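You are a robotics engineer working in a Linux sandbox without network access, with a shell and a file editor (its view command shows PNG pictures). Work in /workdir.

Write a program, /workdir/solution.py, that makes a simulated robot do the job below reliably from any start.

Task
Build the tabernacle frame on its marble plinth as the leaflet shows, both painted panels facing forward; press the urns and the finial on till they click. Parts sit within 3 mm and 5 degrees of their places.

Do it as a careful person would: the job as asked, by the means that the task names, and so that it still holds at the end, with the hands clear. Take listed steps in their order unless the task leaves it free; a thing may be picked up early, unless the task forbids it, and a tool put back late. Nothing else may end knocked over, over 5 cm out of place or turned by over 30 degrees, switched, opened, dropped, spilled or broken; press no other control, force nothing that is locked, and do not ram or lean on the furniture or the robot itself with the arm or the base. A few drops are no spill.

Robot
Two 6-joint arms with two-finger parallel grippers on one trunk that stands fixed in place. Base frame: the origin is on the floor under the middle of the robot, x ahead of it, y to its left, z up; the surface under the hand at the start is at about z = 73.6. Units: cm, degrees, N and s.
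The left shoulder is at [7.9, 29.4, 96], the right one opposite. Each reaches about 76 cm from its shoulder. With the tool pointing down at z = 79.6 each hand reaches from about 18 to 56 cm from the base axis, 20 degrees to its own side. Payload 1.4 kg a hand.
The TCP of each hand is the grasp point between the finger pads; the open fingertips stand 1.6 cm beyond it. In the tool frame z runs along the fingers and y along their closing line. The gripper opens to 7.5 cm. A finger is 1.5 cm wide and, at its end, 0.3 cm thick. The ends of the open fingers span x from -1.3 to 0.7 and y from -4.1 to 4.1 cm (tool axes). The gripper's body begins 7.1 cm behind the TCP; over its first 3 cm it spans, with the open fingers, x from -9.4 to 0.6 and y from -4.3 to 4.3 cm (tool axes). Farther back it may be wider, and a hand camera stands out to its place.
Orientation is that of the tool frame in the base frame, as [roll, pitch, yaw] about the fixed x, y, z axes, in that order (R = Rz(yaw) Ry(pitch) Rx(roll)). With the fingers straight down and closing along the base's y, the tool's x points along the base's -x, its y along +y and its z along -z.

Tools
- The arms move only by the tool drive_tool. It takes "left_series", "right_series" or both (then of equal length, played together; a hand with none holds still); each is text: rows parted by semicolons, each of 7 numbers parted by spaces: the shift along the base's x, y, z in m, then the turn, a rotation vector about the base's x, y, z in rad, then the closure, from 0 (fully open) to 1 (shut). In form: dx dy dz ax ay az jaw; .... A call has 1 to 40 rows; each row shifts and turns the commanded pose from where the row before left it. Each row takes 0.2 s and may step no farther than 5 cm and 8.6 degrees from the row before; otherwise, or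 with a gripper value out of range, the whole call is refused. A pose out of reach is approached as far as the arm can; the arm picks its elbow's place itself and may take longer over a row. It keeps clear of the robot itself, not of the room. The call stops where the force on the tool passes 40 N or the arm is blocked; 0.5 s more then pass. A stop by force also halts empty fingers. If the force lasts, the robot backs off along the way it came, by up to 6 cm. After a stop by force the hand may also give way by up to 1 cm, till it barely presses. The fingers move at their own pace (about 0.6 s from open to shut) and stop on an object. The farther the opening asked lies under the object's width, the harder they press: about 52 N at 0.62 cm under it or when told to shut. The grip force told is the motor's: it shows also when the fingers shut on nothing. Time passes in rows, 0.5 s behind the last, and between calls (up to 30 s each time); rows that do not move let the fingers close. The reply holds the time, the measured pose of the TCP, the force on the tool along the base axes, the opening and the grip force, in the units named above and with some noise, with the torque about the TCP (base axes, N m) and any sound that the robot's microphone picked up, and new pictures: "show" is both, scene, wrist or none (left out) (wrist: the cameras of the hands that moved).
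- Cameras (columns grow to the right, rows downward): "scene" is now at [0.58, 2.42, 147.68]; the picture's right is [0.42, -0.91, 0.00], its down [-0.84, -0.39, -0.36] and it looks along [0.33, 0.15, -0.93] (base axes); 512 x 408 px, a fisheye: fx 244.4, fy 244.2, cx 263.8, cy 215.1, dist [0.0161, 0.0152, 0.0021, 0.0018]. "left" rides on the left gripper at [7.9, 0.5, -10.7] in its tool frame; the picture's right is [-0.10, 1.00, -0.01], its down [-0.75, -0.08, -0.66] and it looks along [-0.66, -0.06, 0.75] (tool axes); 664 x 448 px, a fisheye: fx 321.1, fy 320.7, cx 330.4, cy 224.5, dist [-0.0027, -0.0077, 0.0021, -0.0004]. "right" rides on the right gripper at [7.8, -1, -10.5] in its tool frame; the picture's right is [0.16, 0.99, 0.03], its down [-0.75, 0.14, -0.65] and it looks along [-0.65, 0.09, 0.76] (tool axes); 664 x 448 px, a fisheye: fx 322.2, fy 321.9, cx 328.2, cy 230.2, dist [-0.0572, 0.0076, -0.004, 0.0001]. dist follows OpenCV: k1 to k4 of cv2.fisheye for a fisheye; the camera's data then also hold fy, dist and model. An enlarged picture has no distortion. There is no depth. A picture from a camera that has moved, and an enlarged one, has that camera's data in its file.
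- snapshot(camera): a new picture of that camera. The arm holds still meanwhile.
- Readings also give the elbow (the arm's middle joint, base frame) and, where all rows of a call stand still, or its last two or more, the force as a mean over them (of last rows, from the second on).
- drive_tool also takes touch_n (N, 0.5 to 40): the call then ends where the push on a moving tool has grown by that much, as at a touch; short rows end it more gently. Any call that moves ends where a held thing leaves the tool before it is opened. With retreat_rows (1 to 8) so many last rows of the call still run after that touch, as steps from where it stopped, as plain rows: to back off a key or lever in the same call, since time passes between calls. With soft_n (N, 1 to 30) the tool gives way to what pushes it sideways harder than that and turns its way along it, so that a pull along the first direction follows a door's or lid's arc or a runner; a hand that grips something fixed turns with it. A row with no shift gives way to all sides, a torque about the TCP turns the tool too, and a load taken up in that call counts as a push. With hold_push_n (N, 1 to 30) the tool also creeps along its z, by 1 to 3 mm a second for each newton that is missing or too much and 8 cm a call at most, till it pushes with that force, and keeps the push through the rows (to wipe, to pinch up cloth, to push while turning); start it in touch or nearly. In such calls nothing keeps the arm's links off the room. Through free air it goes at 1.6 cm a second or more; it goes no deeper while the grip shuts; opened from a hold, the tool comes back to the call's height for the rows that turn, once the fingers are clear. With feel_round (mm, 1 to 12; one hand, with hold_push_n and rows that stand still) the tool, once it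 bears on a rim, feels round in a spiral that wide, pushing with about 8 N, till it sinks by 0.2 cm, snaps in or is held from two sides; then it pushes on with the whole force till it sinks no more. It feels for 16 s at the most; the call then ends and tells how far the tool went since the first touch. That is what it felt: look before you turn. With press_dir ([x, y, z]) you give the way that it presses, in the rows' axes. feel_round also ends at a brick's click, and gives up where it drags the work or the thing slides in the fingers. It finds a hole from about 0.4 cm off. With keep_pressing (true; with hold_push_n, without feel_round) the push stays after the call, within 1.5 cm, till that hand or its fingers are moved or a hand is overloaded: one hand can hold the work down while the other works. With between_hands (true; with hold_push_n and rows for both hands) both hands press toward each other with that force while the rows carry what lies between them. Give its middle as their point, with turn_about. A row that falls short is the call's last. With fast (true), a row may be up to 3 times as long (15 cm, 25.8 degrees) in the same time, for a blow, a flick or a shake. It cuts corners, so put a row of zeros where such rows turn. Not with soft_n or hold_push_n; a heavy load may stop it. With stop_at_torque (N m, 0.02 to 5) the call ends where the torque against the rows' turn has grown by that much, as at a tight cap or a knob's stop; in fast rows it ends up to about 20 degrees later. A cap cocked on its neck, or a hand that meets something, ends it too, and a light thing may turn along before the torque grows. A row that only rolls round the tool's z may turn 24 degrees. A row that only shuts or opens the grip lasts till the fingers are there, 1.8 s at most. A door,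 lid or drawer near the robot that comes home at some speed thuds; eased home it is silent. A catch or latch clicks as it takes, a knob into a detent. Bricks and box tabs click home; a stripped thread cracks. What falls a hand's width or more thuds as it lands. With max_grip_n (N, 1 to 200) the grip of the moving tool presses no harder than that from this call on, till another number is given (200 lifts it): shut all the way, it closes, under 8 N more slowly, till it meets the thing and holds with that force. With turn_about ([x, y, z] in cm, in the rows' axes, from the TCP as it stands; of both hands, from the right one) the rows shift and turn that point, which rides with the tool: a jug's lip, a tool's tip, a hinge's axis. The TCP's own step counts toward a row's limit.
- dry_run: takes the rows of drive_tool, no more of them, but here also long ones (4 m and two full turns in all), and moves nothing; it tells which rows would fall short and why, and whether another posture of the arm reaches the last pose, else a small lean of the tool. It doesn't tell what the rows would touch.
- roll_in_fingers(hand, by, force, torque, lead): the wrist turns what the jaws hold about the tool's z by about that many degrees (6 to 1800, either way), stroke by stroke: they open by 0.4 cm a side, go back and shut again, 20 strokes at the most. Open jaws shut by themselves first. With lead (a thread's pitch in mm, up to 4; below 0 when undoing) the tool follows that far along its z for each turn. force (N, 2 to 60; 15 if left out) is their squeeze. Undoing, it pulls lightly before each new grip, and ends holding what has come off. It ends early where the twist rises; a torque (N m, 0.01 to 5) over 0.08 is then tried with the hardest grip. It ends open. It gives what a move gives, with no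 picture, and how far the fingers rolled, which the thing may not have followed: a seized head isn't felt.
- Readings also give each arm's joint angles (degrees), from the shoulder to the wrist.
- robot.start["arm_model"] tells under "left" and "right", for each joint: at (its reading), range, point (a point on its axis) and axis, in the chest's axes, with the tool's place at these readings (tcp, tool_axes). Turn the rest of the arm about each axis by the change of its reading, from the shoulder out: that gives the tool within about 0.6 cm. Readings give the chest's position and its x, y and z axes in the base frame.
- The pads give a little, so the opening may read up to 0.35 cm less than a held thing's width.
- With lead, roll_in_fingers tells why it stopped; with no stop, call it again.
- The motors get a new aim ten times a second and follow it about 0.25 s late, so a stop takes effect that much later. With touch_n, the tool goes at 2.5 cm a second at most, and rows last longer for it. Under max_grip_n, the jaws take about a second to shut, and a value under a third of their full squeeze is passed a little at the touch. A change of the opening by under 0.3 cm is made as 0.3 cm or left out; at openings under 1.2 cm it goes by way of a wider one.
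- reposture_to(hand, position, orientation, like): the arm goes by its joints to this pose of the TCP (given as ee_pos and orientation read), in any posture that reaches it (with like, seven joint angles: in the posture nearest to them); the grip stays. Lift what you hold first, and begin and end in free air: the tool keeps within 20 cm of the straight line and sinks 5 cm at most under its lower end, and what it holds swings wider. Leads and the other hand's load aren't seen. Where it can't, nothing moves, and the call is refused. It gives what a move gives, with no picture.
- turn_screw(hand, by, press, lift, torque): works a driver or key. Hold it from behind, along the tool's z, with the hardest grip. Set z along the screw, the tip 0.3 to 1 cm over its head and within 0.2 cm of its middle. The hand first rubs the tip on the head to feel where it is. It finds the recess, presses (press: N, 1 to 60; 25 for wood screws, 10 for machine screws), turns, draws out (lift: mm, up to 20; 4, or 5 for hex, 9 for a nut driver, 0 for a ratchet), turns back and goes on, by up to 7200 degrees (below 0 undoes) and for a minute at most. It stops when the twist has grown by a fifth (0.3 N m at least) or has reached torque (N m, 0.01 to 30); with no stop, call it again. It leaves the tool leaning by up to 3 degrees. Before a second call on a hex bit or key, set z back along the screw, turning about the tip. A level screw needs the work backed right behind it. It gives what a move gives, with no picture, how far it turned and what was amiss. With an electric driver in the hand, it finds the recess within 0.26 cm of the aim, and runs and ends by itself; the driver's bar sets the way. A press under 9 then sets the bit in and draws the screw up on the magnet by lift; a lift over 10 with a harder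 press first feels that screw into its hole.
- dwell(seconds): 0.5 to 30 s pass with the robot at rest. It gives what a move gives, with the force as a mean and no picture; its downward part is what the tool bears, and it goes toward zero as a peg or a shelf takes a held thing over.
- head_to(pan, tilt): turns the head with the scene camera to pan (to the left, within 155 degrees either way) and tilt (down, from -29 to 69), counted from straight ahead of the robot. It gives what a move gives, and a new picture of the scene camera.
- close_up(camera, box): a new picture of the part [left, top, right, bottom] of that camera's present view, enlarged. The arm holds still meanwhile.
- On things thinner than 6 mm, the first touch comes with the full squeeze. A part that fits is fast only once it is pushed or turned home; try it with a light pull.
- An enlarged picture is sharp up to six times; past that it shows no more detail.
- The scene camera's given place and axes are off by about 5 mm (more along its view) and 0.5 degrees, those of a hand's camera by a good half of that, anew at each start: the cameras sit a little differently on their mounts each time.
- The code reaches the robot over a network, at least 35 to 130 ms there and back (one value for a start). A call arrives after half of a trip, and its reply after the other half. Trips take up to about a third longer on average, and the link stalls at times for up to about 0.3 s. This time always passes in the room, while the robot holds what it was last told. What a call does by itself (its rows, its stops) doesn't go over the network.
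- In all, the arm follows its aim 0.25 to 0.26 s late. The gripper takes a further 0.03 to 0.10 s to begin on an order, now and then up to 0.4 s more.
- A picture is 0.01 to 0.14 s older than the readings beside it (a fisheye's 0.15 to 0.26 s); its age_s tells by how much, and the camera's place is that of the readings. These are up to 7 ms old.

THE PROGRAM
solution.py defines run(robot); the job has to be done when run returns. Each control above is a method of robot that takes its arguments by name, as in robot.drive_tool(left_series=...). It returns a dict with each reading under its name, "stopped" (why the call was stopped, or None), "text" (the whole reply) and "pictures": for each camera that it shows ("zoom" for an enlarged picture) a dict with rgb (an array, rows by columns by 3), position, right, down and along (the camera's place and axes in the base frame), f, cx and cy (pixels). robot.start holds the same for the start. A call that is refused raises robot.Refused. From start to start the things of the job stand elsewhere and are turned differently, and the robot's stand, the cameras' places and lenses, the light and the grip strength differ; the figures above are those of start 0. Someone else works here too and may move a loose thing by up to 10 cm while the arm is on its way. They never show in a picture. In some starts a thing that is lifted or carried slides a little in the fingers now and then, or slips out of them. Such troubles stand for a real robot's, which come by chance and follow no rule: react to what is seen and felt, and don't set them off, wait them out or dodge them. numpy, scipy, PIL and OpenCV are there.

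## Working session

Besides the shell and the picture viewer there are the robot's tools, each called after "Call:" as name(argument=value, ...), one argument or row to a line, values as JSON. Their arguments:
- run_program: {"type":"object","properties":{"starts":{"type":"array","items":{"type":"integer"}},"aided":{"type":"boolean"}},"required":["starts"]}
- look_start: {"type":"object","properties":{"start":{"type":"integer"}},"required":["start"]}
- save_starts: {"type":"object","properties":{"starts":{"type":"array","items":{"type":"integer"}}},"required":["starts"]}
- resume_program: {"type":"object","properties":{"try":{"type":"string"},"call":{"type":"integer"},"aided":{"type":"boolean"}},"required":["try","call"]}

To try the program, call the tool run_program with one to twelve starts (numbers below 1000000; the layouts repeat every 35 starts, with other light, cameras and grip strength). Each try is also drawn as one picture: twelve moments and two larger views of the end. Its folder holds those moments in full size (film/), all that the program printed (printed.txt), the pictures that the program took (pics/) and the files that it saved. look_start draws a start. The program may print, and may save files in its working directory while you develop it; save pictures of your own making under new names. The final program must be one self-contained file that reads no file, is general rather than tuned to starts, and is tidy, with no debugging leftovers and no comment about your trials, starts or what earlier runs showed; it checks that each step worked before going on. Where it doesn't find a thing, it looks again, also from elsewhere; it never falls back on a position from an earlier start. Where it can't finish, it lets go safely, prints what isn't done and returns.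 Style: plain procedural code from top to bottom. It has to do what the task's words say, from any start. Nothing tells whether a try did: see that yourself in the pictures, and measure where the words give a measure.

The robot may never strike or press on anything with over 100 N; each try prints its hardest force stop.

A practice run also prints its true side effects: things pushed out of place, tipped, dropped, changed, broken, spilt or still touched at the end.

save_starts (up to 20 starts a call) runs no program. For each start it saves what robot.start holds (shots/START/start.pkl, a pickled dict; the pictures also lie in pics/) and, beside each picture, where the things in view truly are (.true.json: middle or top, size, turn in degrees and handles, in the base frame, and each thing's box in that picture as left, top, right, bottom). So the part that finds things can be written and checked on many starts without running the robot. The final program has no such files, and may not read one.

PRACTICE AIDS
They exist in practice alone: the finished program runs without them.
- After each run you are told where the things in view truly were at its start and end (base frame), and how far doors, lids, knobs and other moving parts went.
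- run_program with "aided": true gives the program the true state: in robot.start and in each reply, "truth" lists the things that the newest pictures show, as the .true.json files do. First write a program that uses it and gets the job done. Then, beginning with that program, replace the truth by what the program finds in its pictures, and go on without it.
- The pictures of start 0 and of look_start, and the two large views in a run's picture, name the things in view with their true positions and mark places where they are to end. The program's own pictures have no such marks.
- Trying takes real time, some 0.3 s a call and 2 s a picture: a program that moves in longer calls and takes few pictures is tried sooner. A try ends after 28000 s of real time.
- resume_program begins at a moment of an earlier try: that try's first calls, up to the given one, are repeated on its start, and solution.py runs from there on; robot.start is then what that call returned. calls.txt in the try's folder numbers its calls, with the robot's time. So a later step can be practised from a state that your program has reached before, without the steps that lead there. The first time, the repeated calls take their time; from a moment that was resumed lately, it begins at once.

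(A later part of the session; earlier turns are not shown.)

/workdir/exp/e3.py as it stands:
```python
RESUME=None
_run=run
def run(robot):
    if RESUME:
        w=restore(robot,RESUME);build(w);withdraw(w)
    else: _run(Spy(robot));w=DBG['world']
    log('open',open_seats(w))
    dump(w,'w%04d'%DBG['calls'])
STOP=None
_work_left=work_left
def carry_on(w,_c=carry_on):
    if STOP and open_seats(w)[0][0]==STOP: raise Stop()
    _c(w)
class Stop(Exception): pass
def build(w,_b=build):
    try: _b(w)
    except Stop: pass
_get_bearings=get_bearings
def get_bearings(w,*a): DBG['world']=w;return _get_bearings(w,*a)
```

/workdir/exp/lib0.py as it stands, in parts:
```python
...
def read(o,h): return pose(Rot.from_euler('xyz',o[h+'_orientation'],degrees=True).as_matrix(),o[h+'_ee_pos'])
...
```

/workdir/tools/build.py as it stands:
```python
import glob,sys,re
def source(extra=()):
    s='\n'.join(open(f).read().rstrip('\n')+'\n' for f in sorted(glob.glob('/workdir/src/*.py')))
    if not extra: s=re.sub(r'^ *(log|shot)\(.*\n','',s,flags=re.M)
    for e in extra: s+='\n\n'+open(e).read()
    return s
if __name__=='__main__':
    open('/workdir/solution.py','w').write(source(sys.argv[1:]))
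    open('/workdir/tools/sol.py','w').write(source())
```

```bash
cd /workdir && cat src/85_skill.py
```

```text
# ---------------------------------------------------------------- picking and placing

SHUT = 0.3
LIGHT_GRIP, FULL_GRIP = {'apron': 3, 'landscape': 5, 'base': 5, 'pediment': 5}, 200
FAIR_LIKENESS, GOOD_LIKENESS = 0.35, 0.5

# Where to try a part on its seat: how far along the line of sight, where the camera is least sure, and across it.
TRIES = [(0, 0), (0.16, 0), (0, 0.15), (-0.16, 0), (0, -0.15), (0.32, 0), (0.16, 0.16), (0.16, -0.16), (-0.32, 0),
         (-0.16, 0.16), (-0.16, -0.16), (0, 0.3), (0, -0.3)]
LOW_ENOUGH = {'capital': 0.7, 'urn': 0.4, 'finial': 0.4}


def fingers(arm):
    return [{'shape': FINGER_SHAPES[side], 'pose': tool_pose(arm) @ shift(side * (arm['width'] / 2 + 0.12) * Y)}
            for side in ENDS]


def see_held(world, arm, view, guesses=()):
    """Find how the part sits in the fingers, and give how well its edges fit; an unexpected pose must fit better."""
    part, tool, camera, mount = arm['held'], tool_pose(arm), view['camera'], true_mount(arm)
    things = blockers(world) + fingers(arm)
    views = [dict(view, balls=without_fingers(view['balls']))] + glance(world, part, things)

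    def refit(expected, handicap, slip=np.eye(4)):
        part['pose'], camera['pose'] = tool @ slip @ expected, tool @ mount
        sliding = [freedom([part], tool[:3, 3], [0.2, 0.1, 0.2], [1, 3, 1], tool[:3, :3])] if handicap else []
        fit(views, [part], things, [camera_freedom(view, part)] + sliding, CLOSE_FIT)
        change = mount @ inverse(camera['pose']) @ part['pose'] @ inverse(expected)
        handicap += min(length(change[:3, 3]) / 10 + length(turn_between(np.eye(4), change)) / 120, 0.18)
        score = likeness(world, views, part, without(things, part)) - handicap
        return score, agreement(views, [part], things)[0], part['pose'], camera['pose']

    tried = [refit(part['in_hand'], 0), refit(part['in_hand'], 0.03)]
    tried += [refit(guess, 0.03 if k else -0.07) for k, guess in enumerate(guesses)]
    if arm['width'] < part['width'] - 0.25:
        tried += [refit(shift(-drop * tool[2, :3]) @ part['in_hand'], 0.03) for drop in np.arange(1, 7, 0.5)]
    if best(tried)[1] < 0.75:
        slips = [shift([x, 0, z]) @ turn(tilt * Y) for x in (-0.7, 0, 0.7) for z in (-0.6, 0, 0.6, 1.2)
                 for tilt in (-12, 0, 12)] + [turn(end * tilt) for end in ENDS for tilt in (12 * X, 12 * Z, 26 * Y)]
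        tried += [refit(part['in_hand'], 0.12 / len(views), slip) for slip in slips]
    _, matched, part['pose'], camera['pose'] = best(tried)
    part['in_hand'], part['width'] = mount @ inverse(camera['pose']) @ part['pose'], arm['width']
    trim_to(arm, camera)
    log('  views', [np.array(agreement([v], [part], things)) for v in views], np.array([t[0] for t in tried[:6]]), len(tried))
    shot(views, world['parts'], part['kind'])
    if arm['width'] < SHUT:
        raise Setback('the %s has slipped out' % part['kind'])
    return matched


def draw_up(world, arm):
    """Pull upward harder and harder, swaying to and fro, till a panel is out of its rack."""
    start, joints = tool_pose(arm), arm['joints']
    up, across = (overdrive(arm, joints, start[:3, 3], way) for way in (Z, start[:3, 1] * [1, 1, 0]))
    for count, newtons in enumerate(np.arange(1.5, 9, 0.5)):
        lead = newtons * up + max(newtons - 3.5, 0) * np.outer([0, 0.22, 0.3, 0.3], (-1) ** count * across)
        drive(world, arm, link_poses(arm, joints + lead)[-1], touching=True)
        log('    draw', newtons, (tool_pose(arm) - start)[:3, 3], arm['width'])
        if (tool_pose(arm) - start)[2, 3] > 2.7:
            return
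    put_back(world, arm, start)


def put_back(world, arm, tool):
    kind = arm['held']['kind']
    glide(world, arm, tool, 0.8)
    home_in(world, arm, tool, 0.4)
    let_go(world, arm)
    raise Setback('the %s did not come along' % kind)


def close_on(world, arm, part, grip, width):
    """Shut the fingers; gives the part's likely poses in them, from squared up by the pads to as askew as it stood.

    A panel that is taken askew is drawn from its rack under a light grip, as a hard one would wedge it there.
    """
    in_hand = max(inverse(tool_pose(arm)) @ part['pose'] @ symmetries(part['kind']), key=lambda at: np.trace(at @ grip))
    askew = in_hand @ grip
    slant = angle(askew[:3, 1], Y)
    gently = slant > 2.5 and part['kind'] in PANELS
    if slant > 2.5 or by_short_peg(part['kind'], width):
        set_opening(world, arm, 0, max_grip_n=LIGHT_GRIP.get(part['kind'], 10))
    set_opening(world, arm, 0, max_grip_n=LIGHT_GRIP[part['kind']] if gently else FULL_GRIP)
    if not -0.45 < arm['width'] + 0.15 - width < 0.45 + slant / 12:
        raise Setback('the fingers missed the %s' % part['kind'])
    guesses = [shift(-askew[1, 3] * Y) @ turn(share * np.degrees(np.cross(askew[:3, 1], Y))) @ in_hand
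               for share in np.linspace(1, 0, int(slant / 5) + 1)]
    part['in_hand'], part['width'] = guesses[0], width - 0.15
    arm['held'], arm['pressed'] = part, part if part['kind'] in PRESSED else None
    carry_along(arm)
    if gently:
        draw_up(world, arm)
    return guesses


def pick_up(world, move):
    """Take a part and lift it; tells whether things still lay as the move was planned for."""
    part, arm, count = move['part'], move['arm'], len(world['parts'])
    approach = inverse(part['pose']) @ move['tool']
    arm['opening'] = opening_for(move['width'])
    travel_to(world, arm, move['tool'] @ shift(-BACK_OFF * Z))
    view = look(world, arm)
    if not still_there(world, view, part):
        forget(world, part)
    forget_gone(world, view, [other for other in without(loose_parts(world), part)
                              if length(middle_of(other) - eye_of(view)) < 30])
    if world['ghosts']:
        find_parts(world, view)
        if len(world['parts']) < count:
            raise Setback('a part is not where it was')
        world['ghosts'] = []
        return False
    home_in(world, arm, part['pose'] @ approach @ shift(-BACK_OFF * Z), 0.5)
    home_in(world, arm, part['pose'] @ approach @ shift(-0.4 * Z), 0.4)
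    still_there(world, look(world, arm), part)
    if by_short_peg(part['kind'], move['width']):
        home_in(world, arm, part['pose'] @ shift(0.25 * Z) @ approach, 0.15)
        set_opening(world, arm, move['width'] + 1.1)
        approach = shift(-0.22 * Z) @ approach
    home_in(world, arm, part['pose'] @ approach, 0.15)
    take(world, arm, part, move['grip'], move['width'])
    return True


def take(world, arm, part, grip, width):
    """Grip a part and lift it, and see that it has come along and how it sits in the fingers."""
    stood, height, racked = part['pose'], middle_of(part)[2], part['kind'] in PANELS
    guesses = close_on(world, arm, part, grip, width)
    lift(world, arm, height + LIFT - middle_of(part)[2])
    set_opening(world, arm, 0, max_grip_n=FULL_GRIP)
    view = look(world, arm)
    see_held(world, arm, view, guesses + [inverse(tool_pose(arm)) @ stood] * racked)
    if racked and middle_of(part)[2] < height + 1.7:
        put_back(world, arm, shift((height - middle_of(part)[2]) * Z) @ tool_pose(arm))


def lift(world, arm, height):
    """Raise the held part; where it does not come along, leave it."""
    start = tool_pose(arm)
    inward = unit(arm['foot'] - start[:3, 3])
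    targets = np.array([shift(height * Z + back * inward) @ start for back in (0, 0.5, 1, 2, 3)])
    try:
        home_in(world, arm, targets[np.minimum(joints_for(arm, targets)[1], 0).argmax()], 0.8)
    except Setback:
        if arm['width'] > SHUT and (tool_pose(arm) - start)[2, 3] < 1:
            let_go(world, arm)
        raise


def lower(world, arm, goal, depth):
    """Let the held part straight down, shaking it where it catches; gives the height at which it stays."""
    part = arm['held']
    height = (part['pose'] - goal)[2, 3]
    tool, lowest = shift(-height * Z) @ tool_pose(arm), 0 if part['kind'] in SLIDE else -0.4
    entered = depth - 0.15 + 0.3 * (part['kind'] in ('pedestal', 'base'))
    for _ in range(8):
        aim, before = max(min(height, depth) - 0.8, lowest), min(height, depth - 0.2)
        glide(world, arm, shift(aim * Z) @ tool, 0.4, touching=True)
        log('    low %.2f'%aim, (part['pose'] - goal)[:3, 3], turn_between(goal, part['pose']).round(1), arm['force'].round())
        if max(aim + 0.35, 0.2) < (part['pose'] - goal)[2, 3] < entered:
            wiggle(world, arm, shift(aim * Z) @ tool)
            log('    wig     ', (part['pose'] - goal)[:3, 3], turn_between(goal, part['pose']).round(1), arm['force'].round())
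        height = (part['pose'] - goal)[2, 3]
        if aim == lowest or not (0.27 if part['kind'] in PRESSED else 0.14) < height < before - 0.15:
            break
    return height


def let_go(world, arm):
    """Open a little for the part to settle, then further; a tilted hand rises as it draws back."""
    glide(world, arm, tool_pose(arm))
    arm['held'] = None
    for opening in (arm['width'] + 0.65, opening_for(arm['width'])):
        set_opening(world, arm, opening, max_grip_n=FULL_GRIP)
    tool = tool_pose(arm)
    way = [tool @ shift(min(1.5 * back, 1.3) * tool[2, 0] * X - back * Z) for back in np.linspace(0, BACK_OFF, 10)]
    last = len(way) - 1 - np.minimum(joints_for(arm, np.array(way[::-1]))[1], -1).argmax()
    drive(world, arm, readings_for(arm, way[:last] + [way[last]] * 3))


def touch_down(world, arm, most):
    """Go on downward till the held part is borne, and let go."""
    tool = tool_pose(arm)
    for depth in np.arange(0.9, most, 0.4):
        glide(world, arm, shift(-depth * Z) @ tool, 0.4, touching=True)
        if (tool - tool_pose(arm))[2, 3] < 0.95 * depth - 0.2:
            break
    let_go(world, arm)


def set_down(world, arm, place):
    """Put the held part on the mat."""
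    part = arm['held']
    travel_to(world, arm, shift(LIFT * Z) @ place @ inverse(part['in_hand']))
    doubt = 0.6 if see_held(world, arm, look(world, arm)) > 0.55 else 3
    home_in(world, arm, shift(doubt * Z) @ place @ inverse(part['in_hand']), 0.3)
    touch_down(world, arm, doubt + 2)
    rest = turn(np.degrees(np.cross(place[:3, 2], Z)) * (place[2, 2] > 0.9)) @ place
    part['pose'] = settled(world, part['shape'], rest[:3, :3], middle_of(part))
    if not still_there(world, look(world, arm, [part]), part):
        raise Setback('the %s did not stay where it was put' % part['kind'])


def insert(world, arm, on_plinth, depth, lead_in):
    """Line the held part up over its seat and let it down; where it meets the rim, try a little aside."""
    part, plinth = arm['held'], the_plinth(world)
    anchor = plinth['pose']

    def tool_for(offset):
        return shift(offset) @ plinth['pose'] @ on_plinth @ inverse(part['in_hand'])

    def check_grip():
        joints, room = joints_for(arm, approaches(tool_for(0 * Z))[:4])
        apart = arm_gaps(arm, arm_balls(arm, joints, arm['width']), obstacles(world, part), 1)
        if room.min() < -1 or apart.min() < -0.3:
            raise Setback('the grip on the %s no longer suits its seat' % part['kind'])

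    def see_both():
        move_along(frame_parts(world), anchor @ inverse(plinth['pose']))
        view = look(world, arm)
        if see_held(world, arm, view) < 0.5:
            raise Setback('the %s has turned in the fingers' % part['kind'])
        if not see_frame(world, view, screens(world, arm)):
            raise Setback('the frame is not where it was')
        check_grip()

    check_grip()
    travel_to(world, arm, tool_for(LIFT * Z + lead_in))
    see_both()
    anchor = plinth['pose']
    swoop(world, arm, tool_for((depth + 0.9) * Z + lead_in / 2), lead_in)
    see_both()
    sight = heading((part['pose'] - tool_pose(arm) @ arm['mount'])[:3, 3])
    inward = 0.08 * unit(arm['foot'] - part['pose'][:3, 3]) * (part['kind'] == 'pedestal')
    for count, (along, across) in enumerate(TRIES):
        aside = inward + moved(turn(sight * Z), [along + 0.08 * (part['kind'] in PRESSED), across, 0])
        hover = aside + (depth + 0.45) * Z
        for share in (1, 0.7, 0.5, 0.5):
            swoop(world, arm, between(tool_pose(arm), tool_for(hover), [share])[0], lead_in)
            see_both()
            goal = plinth['pose'] @ on_plinth
            miss = (part['pose'] - goal)[:3, 3] - hover
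            log('    hov', aside, miss, turn_between(goal, part['pose']).round(1), 'sight %.0f' % sight)
            if length(miss[:2]) + abs(turn_between(goal, part['pose'])[2]) * part['shape']['size'][0] / 200 < 0.1:
                break
        low_enough = max(LOW_ENOUGH.get(part['kind'], 0.27), min(0.27 + 0.1 * count, depth - 0.35, 0.6))
        if lower(world, arm, goal, depth) < low_enough or part.get('clicked'):
            return
        glide(world, arm, tool_for(hover), 0.5, touching=True)
    raise Setback('the %s does not go onto its seat' % part['kind'])


def seating(world, hand_views, part, home, seat):
    """How well the pictures show a part that was let go, and whether it sits on its seat, not perched or leaning."""
    part['pose'], things, tried = home, blockers(world), []
    scene_views = glance(world, part, things)
    if agreement(hand_views + scene_views, [part], things)[1] < 5 * part['shape']['radius']:
        return FAIR_LIKENESS, True
    rise, lean = seat[3] * world['scale'], np.degrees(min(seat[3] / part['shape']['size'][0], 0.25))
    faults = [shift(height * Z) @ turn(tilt * Y) for height, tilt in ((rise, 0), (rise / 2, lean), (rise / 2, -lean))]
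    faults += [turn(end * 9 * X) for end in ENDS if part['kind'] == 'landscape']
    play = ([0.15, 0.15, 0.1], [1, 1, 5]) if part['kind'] in SLIDE else ([0.06, 0.06, 0.04], 1)
    for faulty, offset in enumerate([np.eye(4)] + faults):
        part['pose'], views = home @ offset, [dict(view, camera=dict(view['camera'])) for view in hand_views]
        free = freedom([part], part['pose'][:3, 3], *((0.3, 6) if faulty else play))
        fit(views + scene_views, [part], things, [free, *map(camera_freedom, views)], CLOSE_FIT[not faulty:])
        score = likeness(world, views + scene_views, part, without(things, part))
        tried.append((score - 0.2 * bool(faulty), part['pose']))
    score, part['pose'] = best(tried)
    log('   seen', np.array([t[0] for t in tried]), middle_of(part) - middle_of(dict(part, pose=home)), turn_between(home, part['pose']), len(hand_views), len(scene_views))
    shot(hand_views + scene_views, world['parts'], 'after')
    astray = length(middle_of(part) - moved(home, part['shape']['middle']))
    return score, astray < 0.4 and angle(part['pose'][:3, 2], Z) < 5


def check_seat(world, arm, part, home, seat):
    """Count a part to the frame once it is seen on its seat, if need be with the hand out of the way."""
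    score, seated = seating(world, [look(world, arm, [part])], part, home, seat)
    if score < GOOD_LIKENESS or not seated:
        park(world, arm)
        score, seated = seating(world, [], part, home, seat)
    if score < FAIR_LIKENESS or not seated:
        raise Setback('the %s does not sit on its seat' % part['kind'])
    part['twist'] = abs(turn_between(home, part['pose'])[2]) * (part['kind'] in SLIDE)
    part['pose'], part['seat'] = home, seat


def seat_part(world, arm, place, seat):
    """Put the held part on its seat."""
    part, plinth = arm['held'], the_plinth(world)
    on_plinth, slide = inverse(plinth['pose']) @ place, SLIDE.get(part['kind'], 0)
    clear_of_apron = 0.7 * np.sign(seat[1]) * plinth['pose'][:3, 0] * (part['kind'] == 'pedestal')
    try:
        insert(world, arm, on_plinth, seat[3] * world['scale'] - slide, clear_of_apron)
    except Setback as why:
        if arm['width'] > SHUT or length((part['pose'] - place)[:3, 3]) > LIFT + 1:
            glide(world, arm, shift(clear_of_apron) @ tool_pose(arm))
            raise
        print('Over its seat:', why)
    let_go(world, arm)
    check_seat(world, arm, part, shift(-slide * Z) @ plinth['pose'] @ on_plinth, seat)


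def square_up(world, arm, part):
    """Pinch a part that has turned on its peg, so that the pads set it straight."""
    set_opening(world, arm, 0, max_grip_n=FULL_GRIP)
    let_go(world, arm)
    check_seat(world, arm, part, part['pose'], part.pop('seat'))


def press_home(world, arm, part, grip, width):
    """Grip a seated part and push it straight down, harder and harder till it clicks."""
    home = part['pose']
    close_on(world, arm, part, grip, width)
    tool = tool_pose(arm)

    def push(newtons, sunk, touching):
        joints = solve_joints(arm, readings_for(arm, [shift(-depth * Z) @ tool for depth in sunk]))[0]
        lead = np.array(newtons)[:, None] * overdrive(arm, joints, home[:3, 3])
        drive(world, arm, link_poses(arm, joints + lead)[-1], touching)

    try:
        for force in range(6, HARDEST_PUSH + 1, 3):
            push([force - 2, force - 1, force, force, force], [(tool - tool_pose(arm))[2, 3]], True)
            log('    press', force, (part['pose'] - home)[:3, 3], turn_between(tool, tool_pose(arm)).round(1), arm['force'].round(1))
            if part.get('clicked'):
                break
        push(np.linspace(force, 0.5, 10), np.linspace((tool - tool_pose(arm))[2, 3], 0.1, 10), False)
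    finally:
        arm['held'], part['pose'] = None, home
    let_go(world, arm)
    if not part.get('clicked'):
        raise Setback('the %s has not clicked on' % part['kind'])


def finish_off(world, part):
    """Bring the open fingers round a seated part, and press it on or set it straight."""
    part['regrips'] = part.get('regrips', 0) + 1
    arm, tool, width = (plan_press if part['kind'] in PRESSED else plan_pinch)(world, part)
    grip, arm['opening'] = inverse(part['pose']) @ tool, opening_for(width)
    park(world, other_arm(world, arm))
    world['failures'].append(tool)
    travel_to(world, arm, tool @ shift(-BACK_OFF * Z))
    if not see_frame(world, look(world, arm), blockers(world)):
        raise Setback('the frame is not where it was')
    home_in(world, arm, part['pose'] @ grip, 0.15)
    if part['kind'] in PRESSED:
        press_home(world, arm, part, grip, width)
    else:
        square_up(world, arm, part)
    world['failures'].pop()


def put_away(world, arm):
    """Put the held part down wherever its present grip allows."""
    part, side = arm['held'], int(arm is world['arms'][1])
    grip = [inverse(part['in_hand'])[None], np.array([arm['width']]), None]
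    hanging = turn_between(np.eye(4), DOWN @ part['in_hand'])
    for rest in RESTS[part['kind']] + [hanging]:
        tables = [grip_table(world, part, shift(0.5 * Z) @ at, grip) for at in free_places(world, part, 5, [rest])]
        worth, tool = best([(-np.inf, None)] + [(-costs[side, 0] - grudges(world, tools[side, 0]), tools[side, 0])
                                                for costs, tools in tables])
        if np.isfinite(worth):
            world['failures'].append(tool)
            set_down(world, arm, shift(-0.5 * Z) @ tool @ part['in_hand'])
            world['failures'].pop()
            return
    raise Setback('there is no room to put the %s down' % part['kind'])
```

```bash
cd /workdir && cat src/80_plan.py
```

```text
# ---------------------------------------------------------------- choosing grips

# The leaflet's steps after the plinth: kind, place along the plinth, height of its foot,
# and how far it slides down onto its seat.
STEPS = [[('apron', 0, 1.4, 0.6)], [('pedestal', end * SPAN, 2, 1.2) for end in ENDS], [('sill', 0, 5, 2)],
         [('base', end * SPAN, 6.2, 0.8) for end in ENDS], [('column', end * SPAN, 7.8, 0.9) for end in ENDS],
         [('landscape', 0, 5.4, 0.8)], [('capital', end * SPAN, 17, 2.5) for end in ENDS], [('frieze', 0, 18.6, 0.9)],
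         [('cornice', 0, 20.8, 1.9)], [('pediment', 0, 21.8, 0.8)],
         [('finial', 0, 25.4, 0.9)], [('urn', end * URN_SPAN, 21.8, 0.9) for end in ENDS]]

# A capital is let go this far up its peg, as the landscape leaves the fingers no room lower down.
SLIDE = {'capital': 1.1}

ONE_WAY, TWO_WAYS, FOUR_WAYS, ALL_ROUND = ([yaw * Z for yaw in range(0, 360, step)] for step in (360, 180, 90, 30))
ENDWAYS = [90 * X, -90 * X]

# Where the fingers can pinch each kind: x, z, the height of the face below, the width,
# the turns of the closing line from y, and how much less that pinch is liked.
PINCHES = {
    'apron': [(x, 2.5, 0, 0.8, TWO_WAYS, abs(x) / 3) for x in (0, -3.8, 3.8)],
    'landscape': [(x, z, 0, 1, TWO_WAYS, abs(x) / 3) for x in (0, -3.8, 3.8) for z in (11.7, 8)]
    + [(end * 4.3, 12.1, 0, 1, TWO_WAYS, 4) for end in ENDS],
    'sill': [(x, 0.6, 0, 5.2, TWO_WAYS if x else ONE_WAY, x / 2) for x in (0, 4, 8)],
    'cornice': [(x, 0.55, 0, 5.6, TWO_WAYS if x else ONE_WAY, x / 2) for x in (0, 4, 8)]
    + [(TENON_SPAN, 1.45, 1, 0.8, FOUR_WAYS, 10)],
    'frieze': [(x, 1.2, 0, 3.8, TWO_WAYS if x else ONE_WAY, x / 2) for x in (0, 3.5, 7)]
    + [(URN_SPAN, 3.1, 2.2, 0.8, ALL_ROUND, 20)],
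    'pediment': [(0, 1.9, 0, 2.4, ONE_WAY, 0), (3, 1.3, 0, 2.4, TWO_WAYS, 1), (5.4, 0.6, 0, 2.4, TWO_WAYS, 20),
                 (0, 4.05, 3.6, 0.8, ALL_ROUND[:6], 12), (0, 2.25, -9, 4.5, ENDWAYS, 12)],
    'column': [(0, z, 0, 2.12 - 0.03 * z, ONE_WAY, abs(z - 6) / 4) for z in (8, 6, 3.5)],
    'pedestal': [(0, 1.9, 0, 3.8, ONE_WAY, 0)]
    + [(0, z, 3, 0.8, [yaw * Z for yaw in range(0, 90, 15)], cost) for z, cost in ((3.9, 5), (4.35, 12), (4.72, 14))],
    'capital': [(0, 1.2, 0, 3, ONE_WAY, 0)],
    'base': [(0, 0.7, 0.12, 3.04, ONE_WAY, 0), (0, 2.05, 1.6, 0.8, ONE_WAY, 20)],
    'urn': [(0, 2.2, 0, 2.38, ONE_WAY, 0), (0, 1.75, -9, 3.5, ENDWAYS, 8)],
    'finial': [(0, 1.4, 0, 2, ONE_WAY, 0), (0, 1.48, -9, 2.97, ENDWAYS, 8)],
}
PANELS, PRESSED = ('apron', 'landscape'), ('urn', 'finial')

# Some parts can be taken askew in steps of these turns; they right themselves between the pads.
SLANTS = {'apron': [4.5 * X, 2 * Z], 'landscape': [3 * X, 2 * Z], 'capital': [7 * Z],
          'pedestal': [7 * Z, 11 * X], 'base': [5.5 * X], 'pediment': [7 * Z], 'urn': [7 * X], 'finial': [7 * X]}
RACK_PLAY = {'apron': 8, 'landscape': 4}

# A base may be let go with this tilt, from which it drops upright.
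RIGHTING = {'base': [20 * Y]}

# A fingertip would catch in the sill's slot.
SLOT = bulk(((-5.1, 5.1), (-0.45, 0.45), (0, 1.7)))

BACK_OFF, LIFT = 4.5, 3.5
HARDEST_PUSH = 30


def opening_for(width):
    return np.clip(1.15 * width + 1.1, 2.8, FULL_OPENING)


def by_short_peg(kind, width):
    """Whether a grip needs the fingertips down on the face round a peg, and a gentle first touch."""
    return kind in ('base', 'cornice', 'pediment') and width < 1


def grips(kind, form, scale, eye):
    """Tool poses in a part's frame, with their widths and costs; a column seen end on would not show its lean."""
    found, part = [], {'shape': form, 'pose': np.eye(4)}
    for x, z, ledge, width, spins, cost in PINCHES[kind]:
        shallow = z - ledge < 1
        slopes = np.union1d(range(-180, 180, 10 if FOLDS[kind] else 5), [-58, -55, -45, 45, 55, 58])
        slopes = [-35, 0, 35] if ledge < 0 else slopes[np.abs(slopes) <= (60 if ledge > 0.5 else 180)]
        for spin, slope, short in itertools.product(spins, slopes, [1.25] if shallow else [0, 0.7, 1.25]):
            tool = shift([x * scale, 0, z * scale]) @ turn(spin) @ turn(slope * Y) @ DOWN @ shift(-short * Z)
            finger = placed_balls(tool, FINGER)
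            too_low = max(ledge * scale + 0.15 - (finger[:, 2] - finger[:, 3]).min(), 0)
            too_low *= abs(slope) <= 50 or by_short_peg(kind, width)
            if too_low < 0.45 and gaps(placed_balls(tool, PALM), [part], 1).min() > 0.3:
                end_on = 12 * np.exp(-(angle(tool[:3, :3] @ eye, Z) / 17) ** 2) * (kind == 'column')
                insecure = (short + too_low - 0.6 * shallow) ** 2
                found.append((shift(too_low * Z) @ tool, width * scale, cost + end_on + insecure))
    return [np.array(column) for column in zip(*found)]


def symmetries(kind):
    return hinge(0 * Z, 2, np.arange(0, 360, 360 / (FOLDS[kind] or 24)))


def approaches(tools):
    """The poses that a tool passes just before and after it grips or lets go."""
    return np.stack([tools, shift(LIFT / 2 * Z) @ tools, shift(LIFT * Z) @ tools,
                     tools @ shift(-BACK_OFF / 2 * Z), tools @ shift(-BACK_OFF * Z)], -3)


def tool_costs(arm, tools, opening, things, floor):
    """How awkward these tool poses are for an arm to grip or let go in; infinite where it cannot."""
    costs = np.full(len(tools), np.inf)
    hand = hand_balls(arm, opening)
    above_floor = (tools[:, 2, :3] @ hand[:, :3].T + tools[:, 2, 3:] - 1.2 * hand[:, 3]).min(1) > floor
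    usable = np.flatnonzero(above_floor & (tools[:, 2, 2] < 0.2) & (np.abs(tools[:, 2, 1]) < 0.6))
    usable = usable[joints_for(arm, tools[usable])[1] > 2]
    joints, room = joints_for(arm, approaches(tools[usable]))
    room = np.minimum(room, 2 * wrist_reach(arm, joints) - 13).min(1)
    usable, joints, room = usable[room > 2], joints[room > 2], room[room > 2]
    if len(usable):
        balls = arm_balls(arm, joints.reshape(-1, 6), opening)
        apart, margins = arm_gaps(arm, balls, things, 1.8), np.clip(0.25 * balls[:, 3:, 3], 0.1, 0.6)
        least, spare = (gap.reshape(len(usable), -1).min(1) for gap in (apart - margins / 2, apart - margins))
        sight, bend = tools[usable, :3, :3] @ -arm['mount'][:3, 3], joints[..., 2].min(1) - arm['crook']
        tight = np.where(least > 0, 2.5 * np.maximum(1.2 - spare, 0) ** 2 + 40 * np.maximum(-spare, 0), np.inf)
        strained = 16 * np.exp(-room / 4) + (np.maximum(30 - bend, 0) / 8) ** 2 + (joints[:, 0, 4] / 50 - 1.8) ** 2
        tilted = angle(sight, -Z) / 90 + (angle(tools[usable, :3, 2], -Z) / 55) ** 2 + 6 * np.abs(tools[usable, 2, 1])
        costs[usable] = tight + strained + tilted + 15 * np.maximum(unit(sight)[:, 2], 0)
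    return costs


def bites(part, tools):
    """For grips on a panel, how far off its middle the pads would meet it, and the cost of holding it askew."""
    x, y, z, _ = np.moveaxis(placed_balls(tools, FINGER * [1, 0, 1, 0]), -1, 0)
    (wide, _, high), leans = part['shape']['size'], np.arange(-16, 17, 2)
    met, depths = (np.abs(x) < wide / 2 + 0.2) & (z < high + 0.2), y + np.multiply.outer(np.radians(leans), z)
    depths = np.where(met, depths, depths[..., :1])
    spreads, upright = np.ptp(depths, axis=2), depths[len(leans) // 2]
    wedged = spreads[np.abs(leans) <= RACK_PLAY[part['kind']]].min(0) - spreads.min(0)
    cost = (60 * spreads.min(0) + 100 * wedged) * (1 + np.abs(tools[:, 0, 3]) ** 2 / 6)
    return (upright.min(1) + upright.max(1)) / 2, cost


def straddles(form, tools, widths):
    """Whether the open fingers pass a shape on both sides."""
    apart = []
    for side in ENDS:
        balls = placed_balls(tools, FINGER * [1, side, 1, 1])
        balls[..., :3] += side * opening_for(widths)[:, None, None] / 2 * tools[:, None, :3, 1]
        apart.append(gaps(balls, [{'shape': form, 'pose': np.eye(4)}], 0.1).min(1))
    return np.minimum(*apart) > 0.05


def grip_table(world, part, at, choices, slants=(), offsets=(0,)):
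    """For each arm and each of the grips, its cost on a part in this pose, and the tool pose that has it."""
    upright, widths, _ = choices
    spins, variants = hinge(0 * Z, 2, heading(upright[:, :3, 1] + 1e-6 * Y) - 90), []
    steps = [range(-6 // len(slants), 6 // len(slants) + 1) for _ in slants]
    for offset, *counts in itertools.product(offsets, *steps):
        askew = spins @ turn(counts @ np.reshape(slants, (-1, 3))) @ inverse(spins) @ upright
        askew[:, :3, 3] = upright[:, :3, 3]
        off_middle, cost = bites(part, askew) if slants and part['kind'] in PANELS else (0 * widths, 0 * widths)
        askew[:, :3, 3] += offset * askew[:, :3, 1] - np.outer(off_middle, Y)
        cost += sum(2 * abs(k) + k * k for k in counts) + 10 * abs(offset)
        if any(counts):
            cost[~straddles(part['shape'], askew, widths)] = np.inf
        variants += [(at @ turned_round @ askew, cost) for turned_round in symmetries(part['kind'])]
    tools, extra = map(np.array, zip(*variants))
    mat = world['mat']
    floor = min(mat['pose'][2, 3], moved(at, part['shape']['corners'])[:, 2].min())
    things = obstacles(world, part, world['table'], mat if floor > mat['pose'][2, 3] - 0.1 else None)
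    things += [dict(sill, shape=SLOT) for sill in frame_parts(world) if sill['kind'] == 'sill']
    costs = np.array([extra, extra])
    for (side, arm), width in itertools.product(enumerate(world['arms']), set(widths.round(1))):
        some = widths.round(1) == width
        batches = np.array_split(tools[:, some].reshape(-1, 4, 4), len(tools) * some.sum() // 4000 + 1)
        found = [tool_costs(arm, batch, opening_for(width), things, floor) for batch in batches]
        costs[side][:, some] += np.concatenate(found).reshape(len(tools), -1)
    return costs.min(1), tools[costs.argmin(1), np.arange(len(widths))]


def free_places(world, part, count, rests, shunned=()):
    """Poses in which a part can lie on the mat with room around it; those between the arms come first."""
    form, mat = part['shape'], world['mat']
    spots = moved(mat['pose'], world['scale'] * np.mgrid[-46:47:2, -22:8:2, 0:1].reshape(3, -1).T)
    half = np.where(form['size'] == form['size'].max(), form['size'] / 2 - 1, 0)
    others, reach = without(blockers(world), part, mat), cdist(spots, [arm['foot'] for arm in world['arms']]).max(1)
    for rest in rests:
        folds = FOLDS[part['kind']] if abs(turn(rest)[2, 2]) > 0.99 else 1
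        for yaw in np.arange(0, 360 / folds, 30) if folds else [0]:
            axes = (turn(yaw * Z) @ turn(rest))[:3, :3]
            balls = table((spots[:, None] + np.linspace(-half, half, 7) @ axes.T * [1, 1, 0]).reshape(-1, 3) + Z, 2)
            room = np.minimum(gaps(balls, others, 6), -beyond_mat(world, balls[:, :3]).max(1))
            room = np.minimum(room, gaps(balls, shunned, 20) - 10).reshape(len(spots), -1).min(1)
            worth = np.where(room > 2, room - 0.4 * reach, -np.inf)
            for _ in range(count):
                if np.isfinite(worth.max()):
                    spot = spots[worth.argmax()]
                    worth[length(spots - spot) < 13] = -np.inf
                    yield settled(world, form, axes, spot)


def pick_table(world, part):
    """The grip table of a part where it lies. Only in a tight spot is it taken off centre, or a panel askew."""
    kind, slants = part['kind'], SLANTS.get(part['kind'], [])
    easy = grip_table(world, part, part['pose'], world['grips'][kind], [] if kind in PANELS else slants[:1])
    if easy[0].min() < 6:
        return easy
    offsets = [0] if kind in ('apron', 'pedestal') else [-0.4, 0, 0.4]
    return grip_table(world, part, part['pose'], world['grips'][kind], slants, offsets)


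def grudges(world, tools):
    """Added costs for tool poses like those that went wrong."""
    costs = np.zeros(tools.shape[:-2])
    for failed in world['failures']:
        apart = (tools - failed)[..., :3, :] / [0.5, 0.5, 0.5, 3]
        costs += 8 * np.exp(-(apart ** 2).sum((-2, -1)))
    return costs


def plan_move(world, part, goals):
    """The cheapest way to bring a part to one of the goals, by way of the mat if need be: its first carry."""
    choices = world['grips'][part['kind']]
    places = [part['pose'], *goals]
    tables = [pick_table(world, part)] + [grip_table(world, part, at, choices) for at in goals]
    if not goals or np.isinf(tables[0][0]).all() or all(np.isinf(costs).all() for costs, _ in tables[1:]):
        return None
    any_way = RESTS[part['kind']] + RIGHTING.get(part['kind'], [])
    for count, rests, enough in ((0, [], 18), (2, [0 * X], 30), (5, any_way, np.inf)):
        for at in free_places(world, part, count, rests):
            places.append(at)
            tables.append(grip_table(world, part, at, choices))
        costs = np.array([costs + grudges(world, tools) + choices[2] / 2 + 3 for costs, tools in tables])
        carries = np.array([(row + costs).min((1, 2)) for row in costs])
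        total, after, _ = dijkstra(np.where(np.isfinite(carries), carries, 0), indices=range(1, len(goals) + 1),
                                   return_predecessors=True, min_only=True)
        if total[0] < enough:
            both = costs[0] + costs[after[0]]
            side, grip = np.unravel_index(both.argmin(), both.shape)
            return {'part': part, 'cost': total[0], 'arm': world['arms'][side], 'width': choices[1][grip],
                    'tool': tables[0][1][side, grip], 'grip': choices[0][grip], 'final': after[0] <= len(goals),
                    'place': tables[after[0]][1][side, grip] @ inverse(choices[0][grip])}
    return None


def loose_parts(world, kind=None):
    return [part for part in world['parts'] if 'seat' not in part and kind in (None, part['kind'])]


def plan_aside(world, part, shunned):
    """A carry that takes a part well away from some things."""
    move = plan_move(world, part, list(free_places(world, part, 4, RESTS[part['kind']][:1], shunned)))
    return move and dict(move, final=False)


def plan_clearing(world, part, goals, depth=2):
    """A carry that takes away a neighbour that keeps the hands from a part or from its goal."""
    choices, ends = world['grips'][part['kind']], [dict(part, pose=at) for at in (part['pose'], *goals)]
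    near = [other for other in without(loose_parts(world), part)
            if gaps(table(middle_of(other), other['shape']['radius']), ends, 13) < 12]
    for group in itertools.chain(*(itertools.combinations(near, count) for count in (1, 2, 3))):
        cleared = dict(world, parts=without(world['parts'], *group))
        tables = [pick_table(cleared, part)] + [grip_table(cleared, part, at, choices) for at in goals]
        if all(np.isfinite(costs).any() for costs, _ in tables):
            for other in group:
                move = plan_aside(world, other, ends + [the_plinth(world)]) or plan_aside(world, other, ends)
                move = move or (depth > 1 and plan_clearing(world, other, [], depth - 1))
                if move:
                    return move
    return None


def plan_rescue(world):
    """A carry that takes a part from where the rising frame would keep the hands from it."""
    plinth, seats = the_plinth(world), open_seats(world)
    for part in loose_parts(world):
        if not part.get('free'):
            earlier = seats[:max(k for k, seat in enumerate(seats) if seat[0] == part['kind'])]
            frame = [{'shape': world['shapes'][seat[0]], 'pose': seat_pose(world, seat)} for seat in earlier]
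            now, then = (pick_table(dict(world, parts=frame_parts(world) + more), part)[0].min()
                         for more in ([], frame))
            part['free'] = not then > now + 1
            move = then > now + 6 and plan_aside(world, part, [plinth])
            if move:
                return move
    return None


def plan_step(world, seat):
    """The next carry toward filling a seat."""
    parts, goal = loose_parts(world, seat[0]), shift(SLIDE.get(seat[0], 0) * Z) @ seat_pose(world, seat)
    for plan in (plan_move, plan_clearing):
        moves = list(filter(None, (plan(world, part, [goal]) for part in parts)))
        if moves:
            return min(moves, key=lambda move: move['cost'])
    raise Setback('no hand can bring the %s to its seat' % seat[0])


def plan_pinch(world, part):
    """The arm, the tool pose and the width of the easiest grip on a seated part."""
    _, widths, dislikes = choices = world['grips'][part['kind']]
    costs, tools = grip_table(world, part, part['pose'], choices)
    costs += dislikes + grudges(world, tools)
    if np.isinf(costs.min()):
        raise Setback('no hand can set the %s straight' % part['kind'])
    side, grip = np.unravel_index(costs.argmin(), costs.shape)
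    return world['arms'][side], tools[side, grip], widths[grip]


def plan_press(world, part):
    """The arm and the tool pose in which the joints bend least under a push on a seated part."""
    tools, widths, _ = world['grips'][part['kind']]
    lowest = (placed_balls(tools, FINGER) @ [0, 0, 1, -1]).min(1)
    tools = tools[(widths == widths[0]) & (lowest > 0.65) & (lowest < 1.4)]
    tools = np.vstack(part['pose'] @ symmetries(part['kind'])[:, None] @ tools)
    options = []
    for arm in world['arms']:
        joints = joints_for(arm, tools)[0]
        lead = HARDEST_PUSH * overdrive(arm, joints, part['pose'][:3, 3])
        beyond = np.maximum(joints + lead - arm['limits'][:, 1] + 2, 0).max(1)
        costs = tool_costs(arm, tools, opening_for(widths[0]), obstacles(world, part), 0)
        costs += np.abs(lead[:, 3:]).max(1) / 2 + beyond + grudges(world, tools)
        options.append((-costs.min(), arm, tools[costs.argmin()], widths[0]))
    if np.isinf(best(options)[0]):
        raise Setback('no hand can press the %s' % part['kind'])
    return best(options)[1:]
```

```bash
cd /workdir && python tools/build.py exp/dbg.py exp/e3.py && python -c "import ast;ast.parse(open('solution.py').read())" && df -h /workdir | tail -1 && free -m
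```

```text
/dev/vda        252G   19G   63G  24% /
               total        used        free      shared  buff/cache   available
Mem:            3984         479        3302          13         525        3505
Swap:              0           0           0
```

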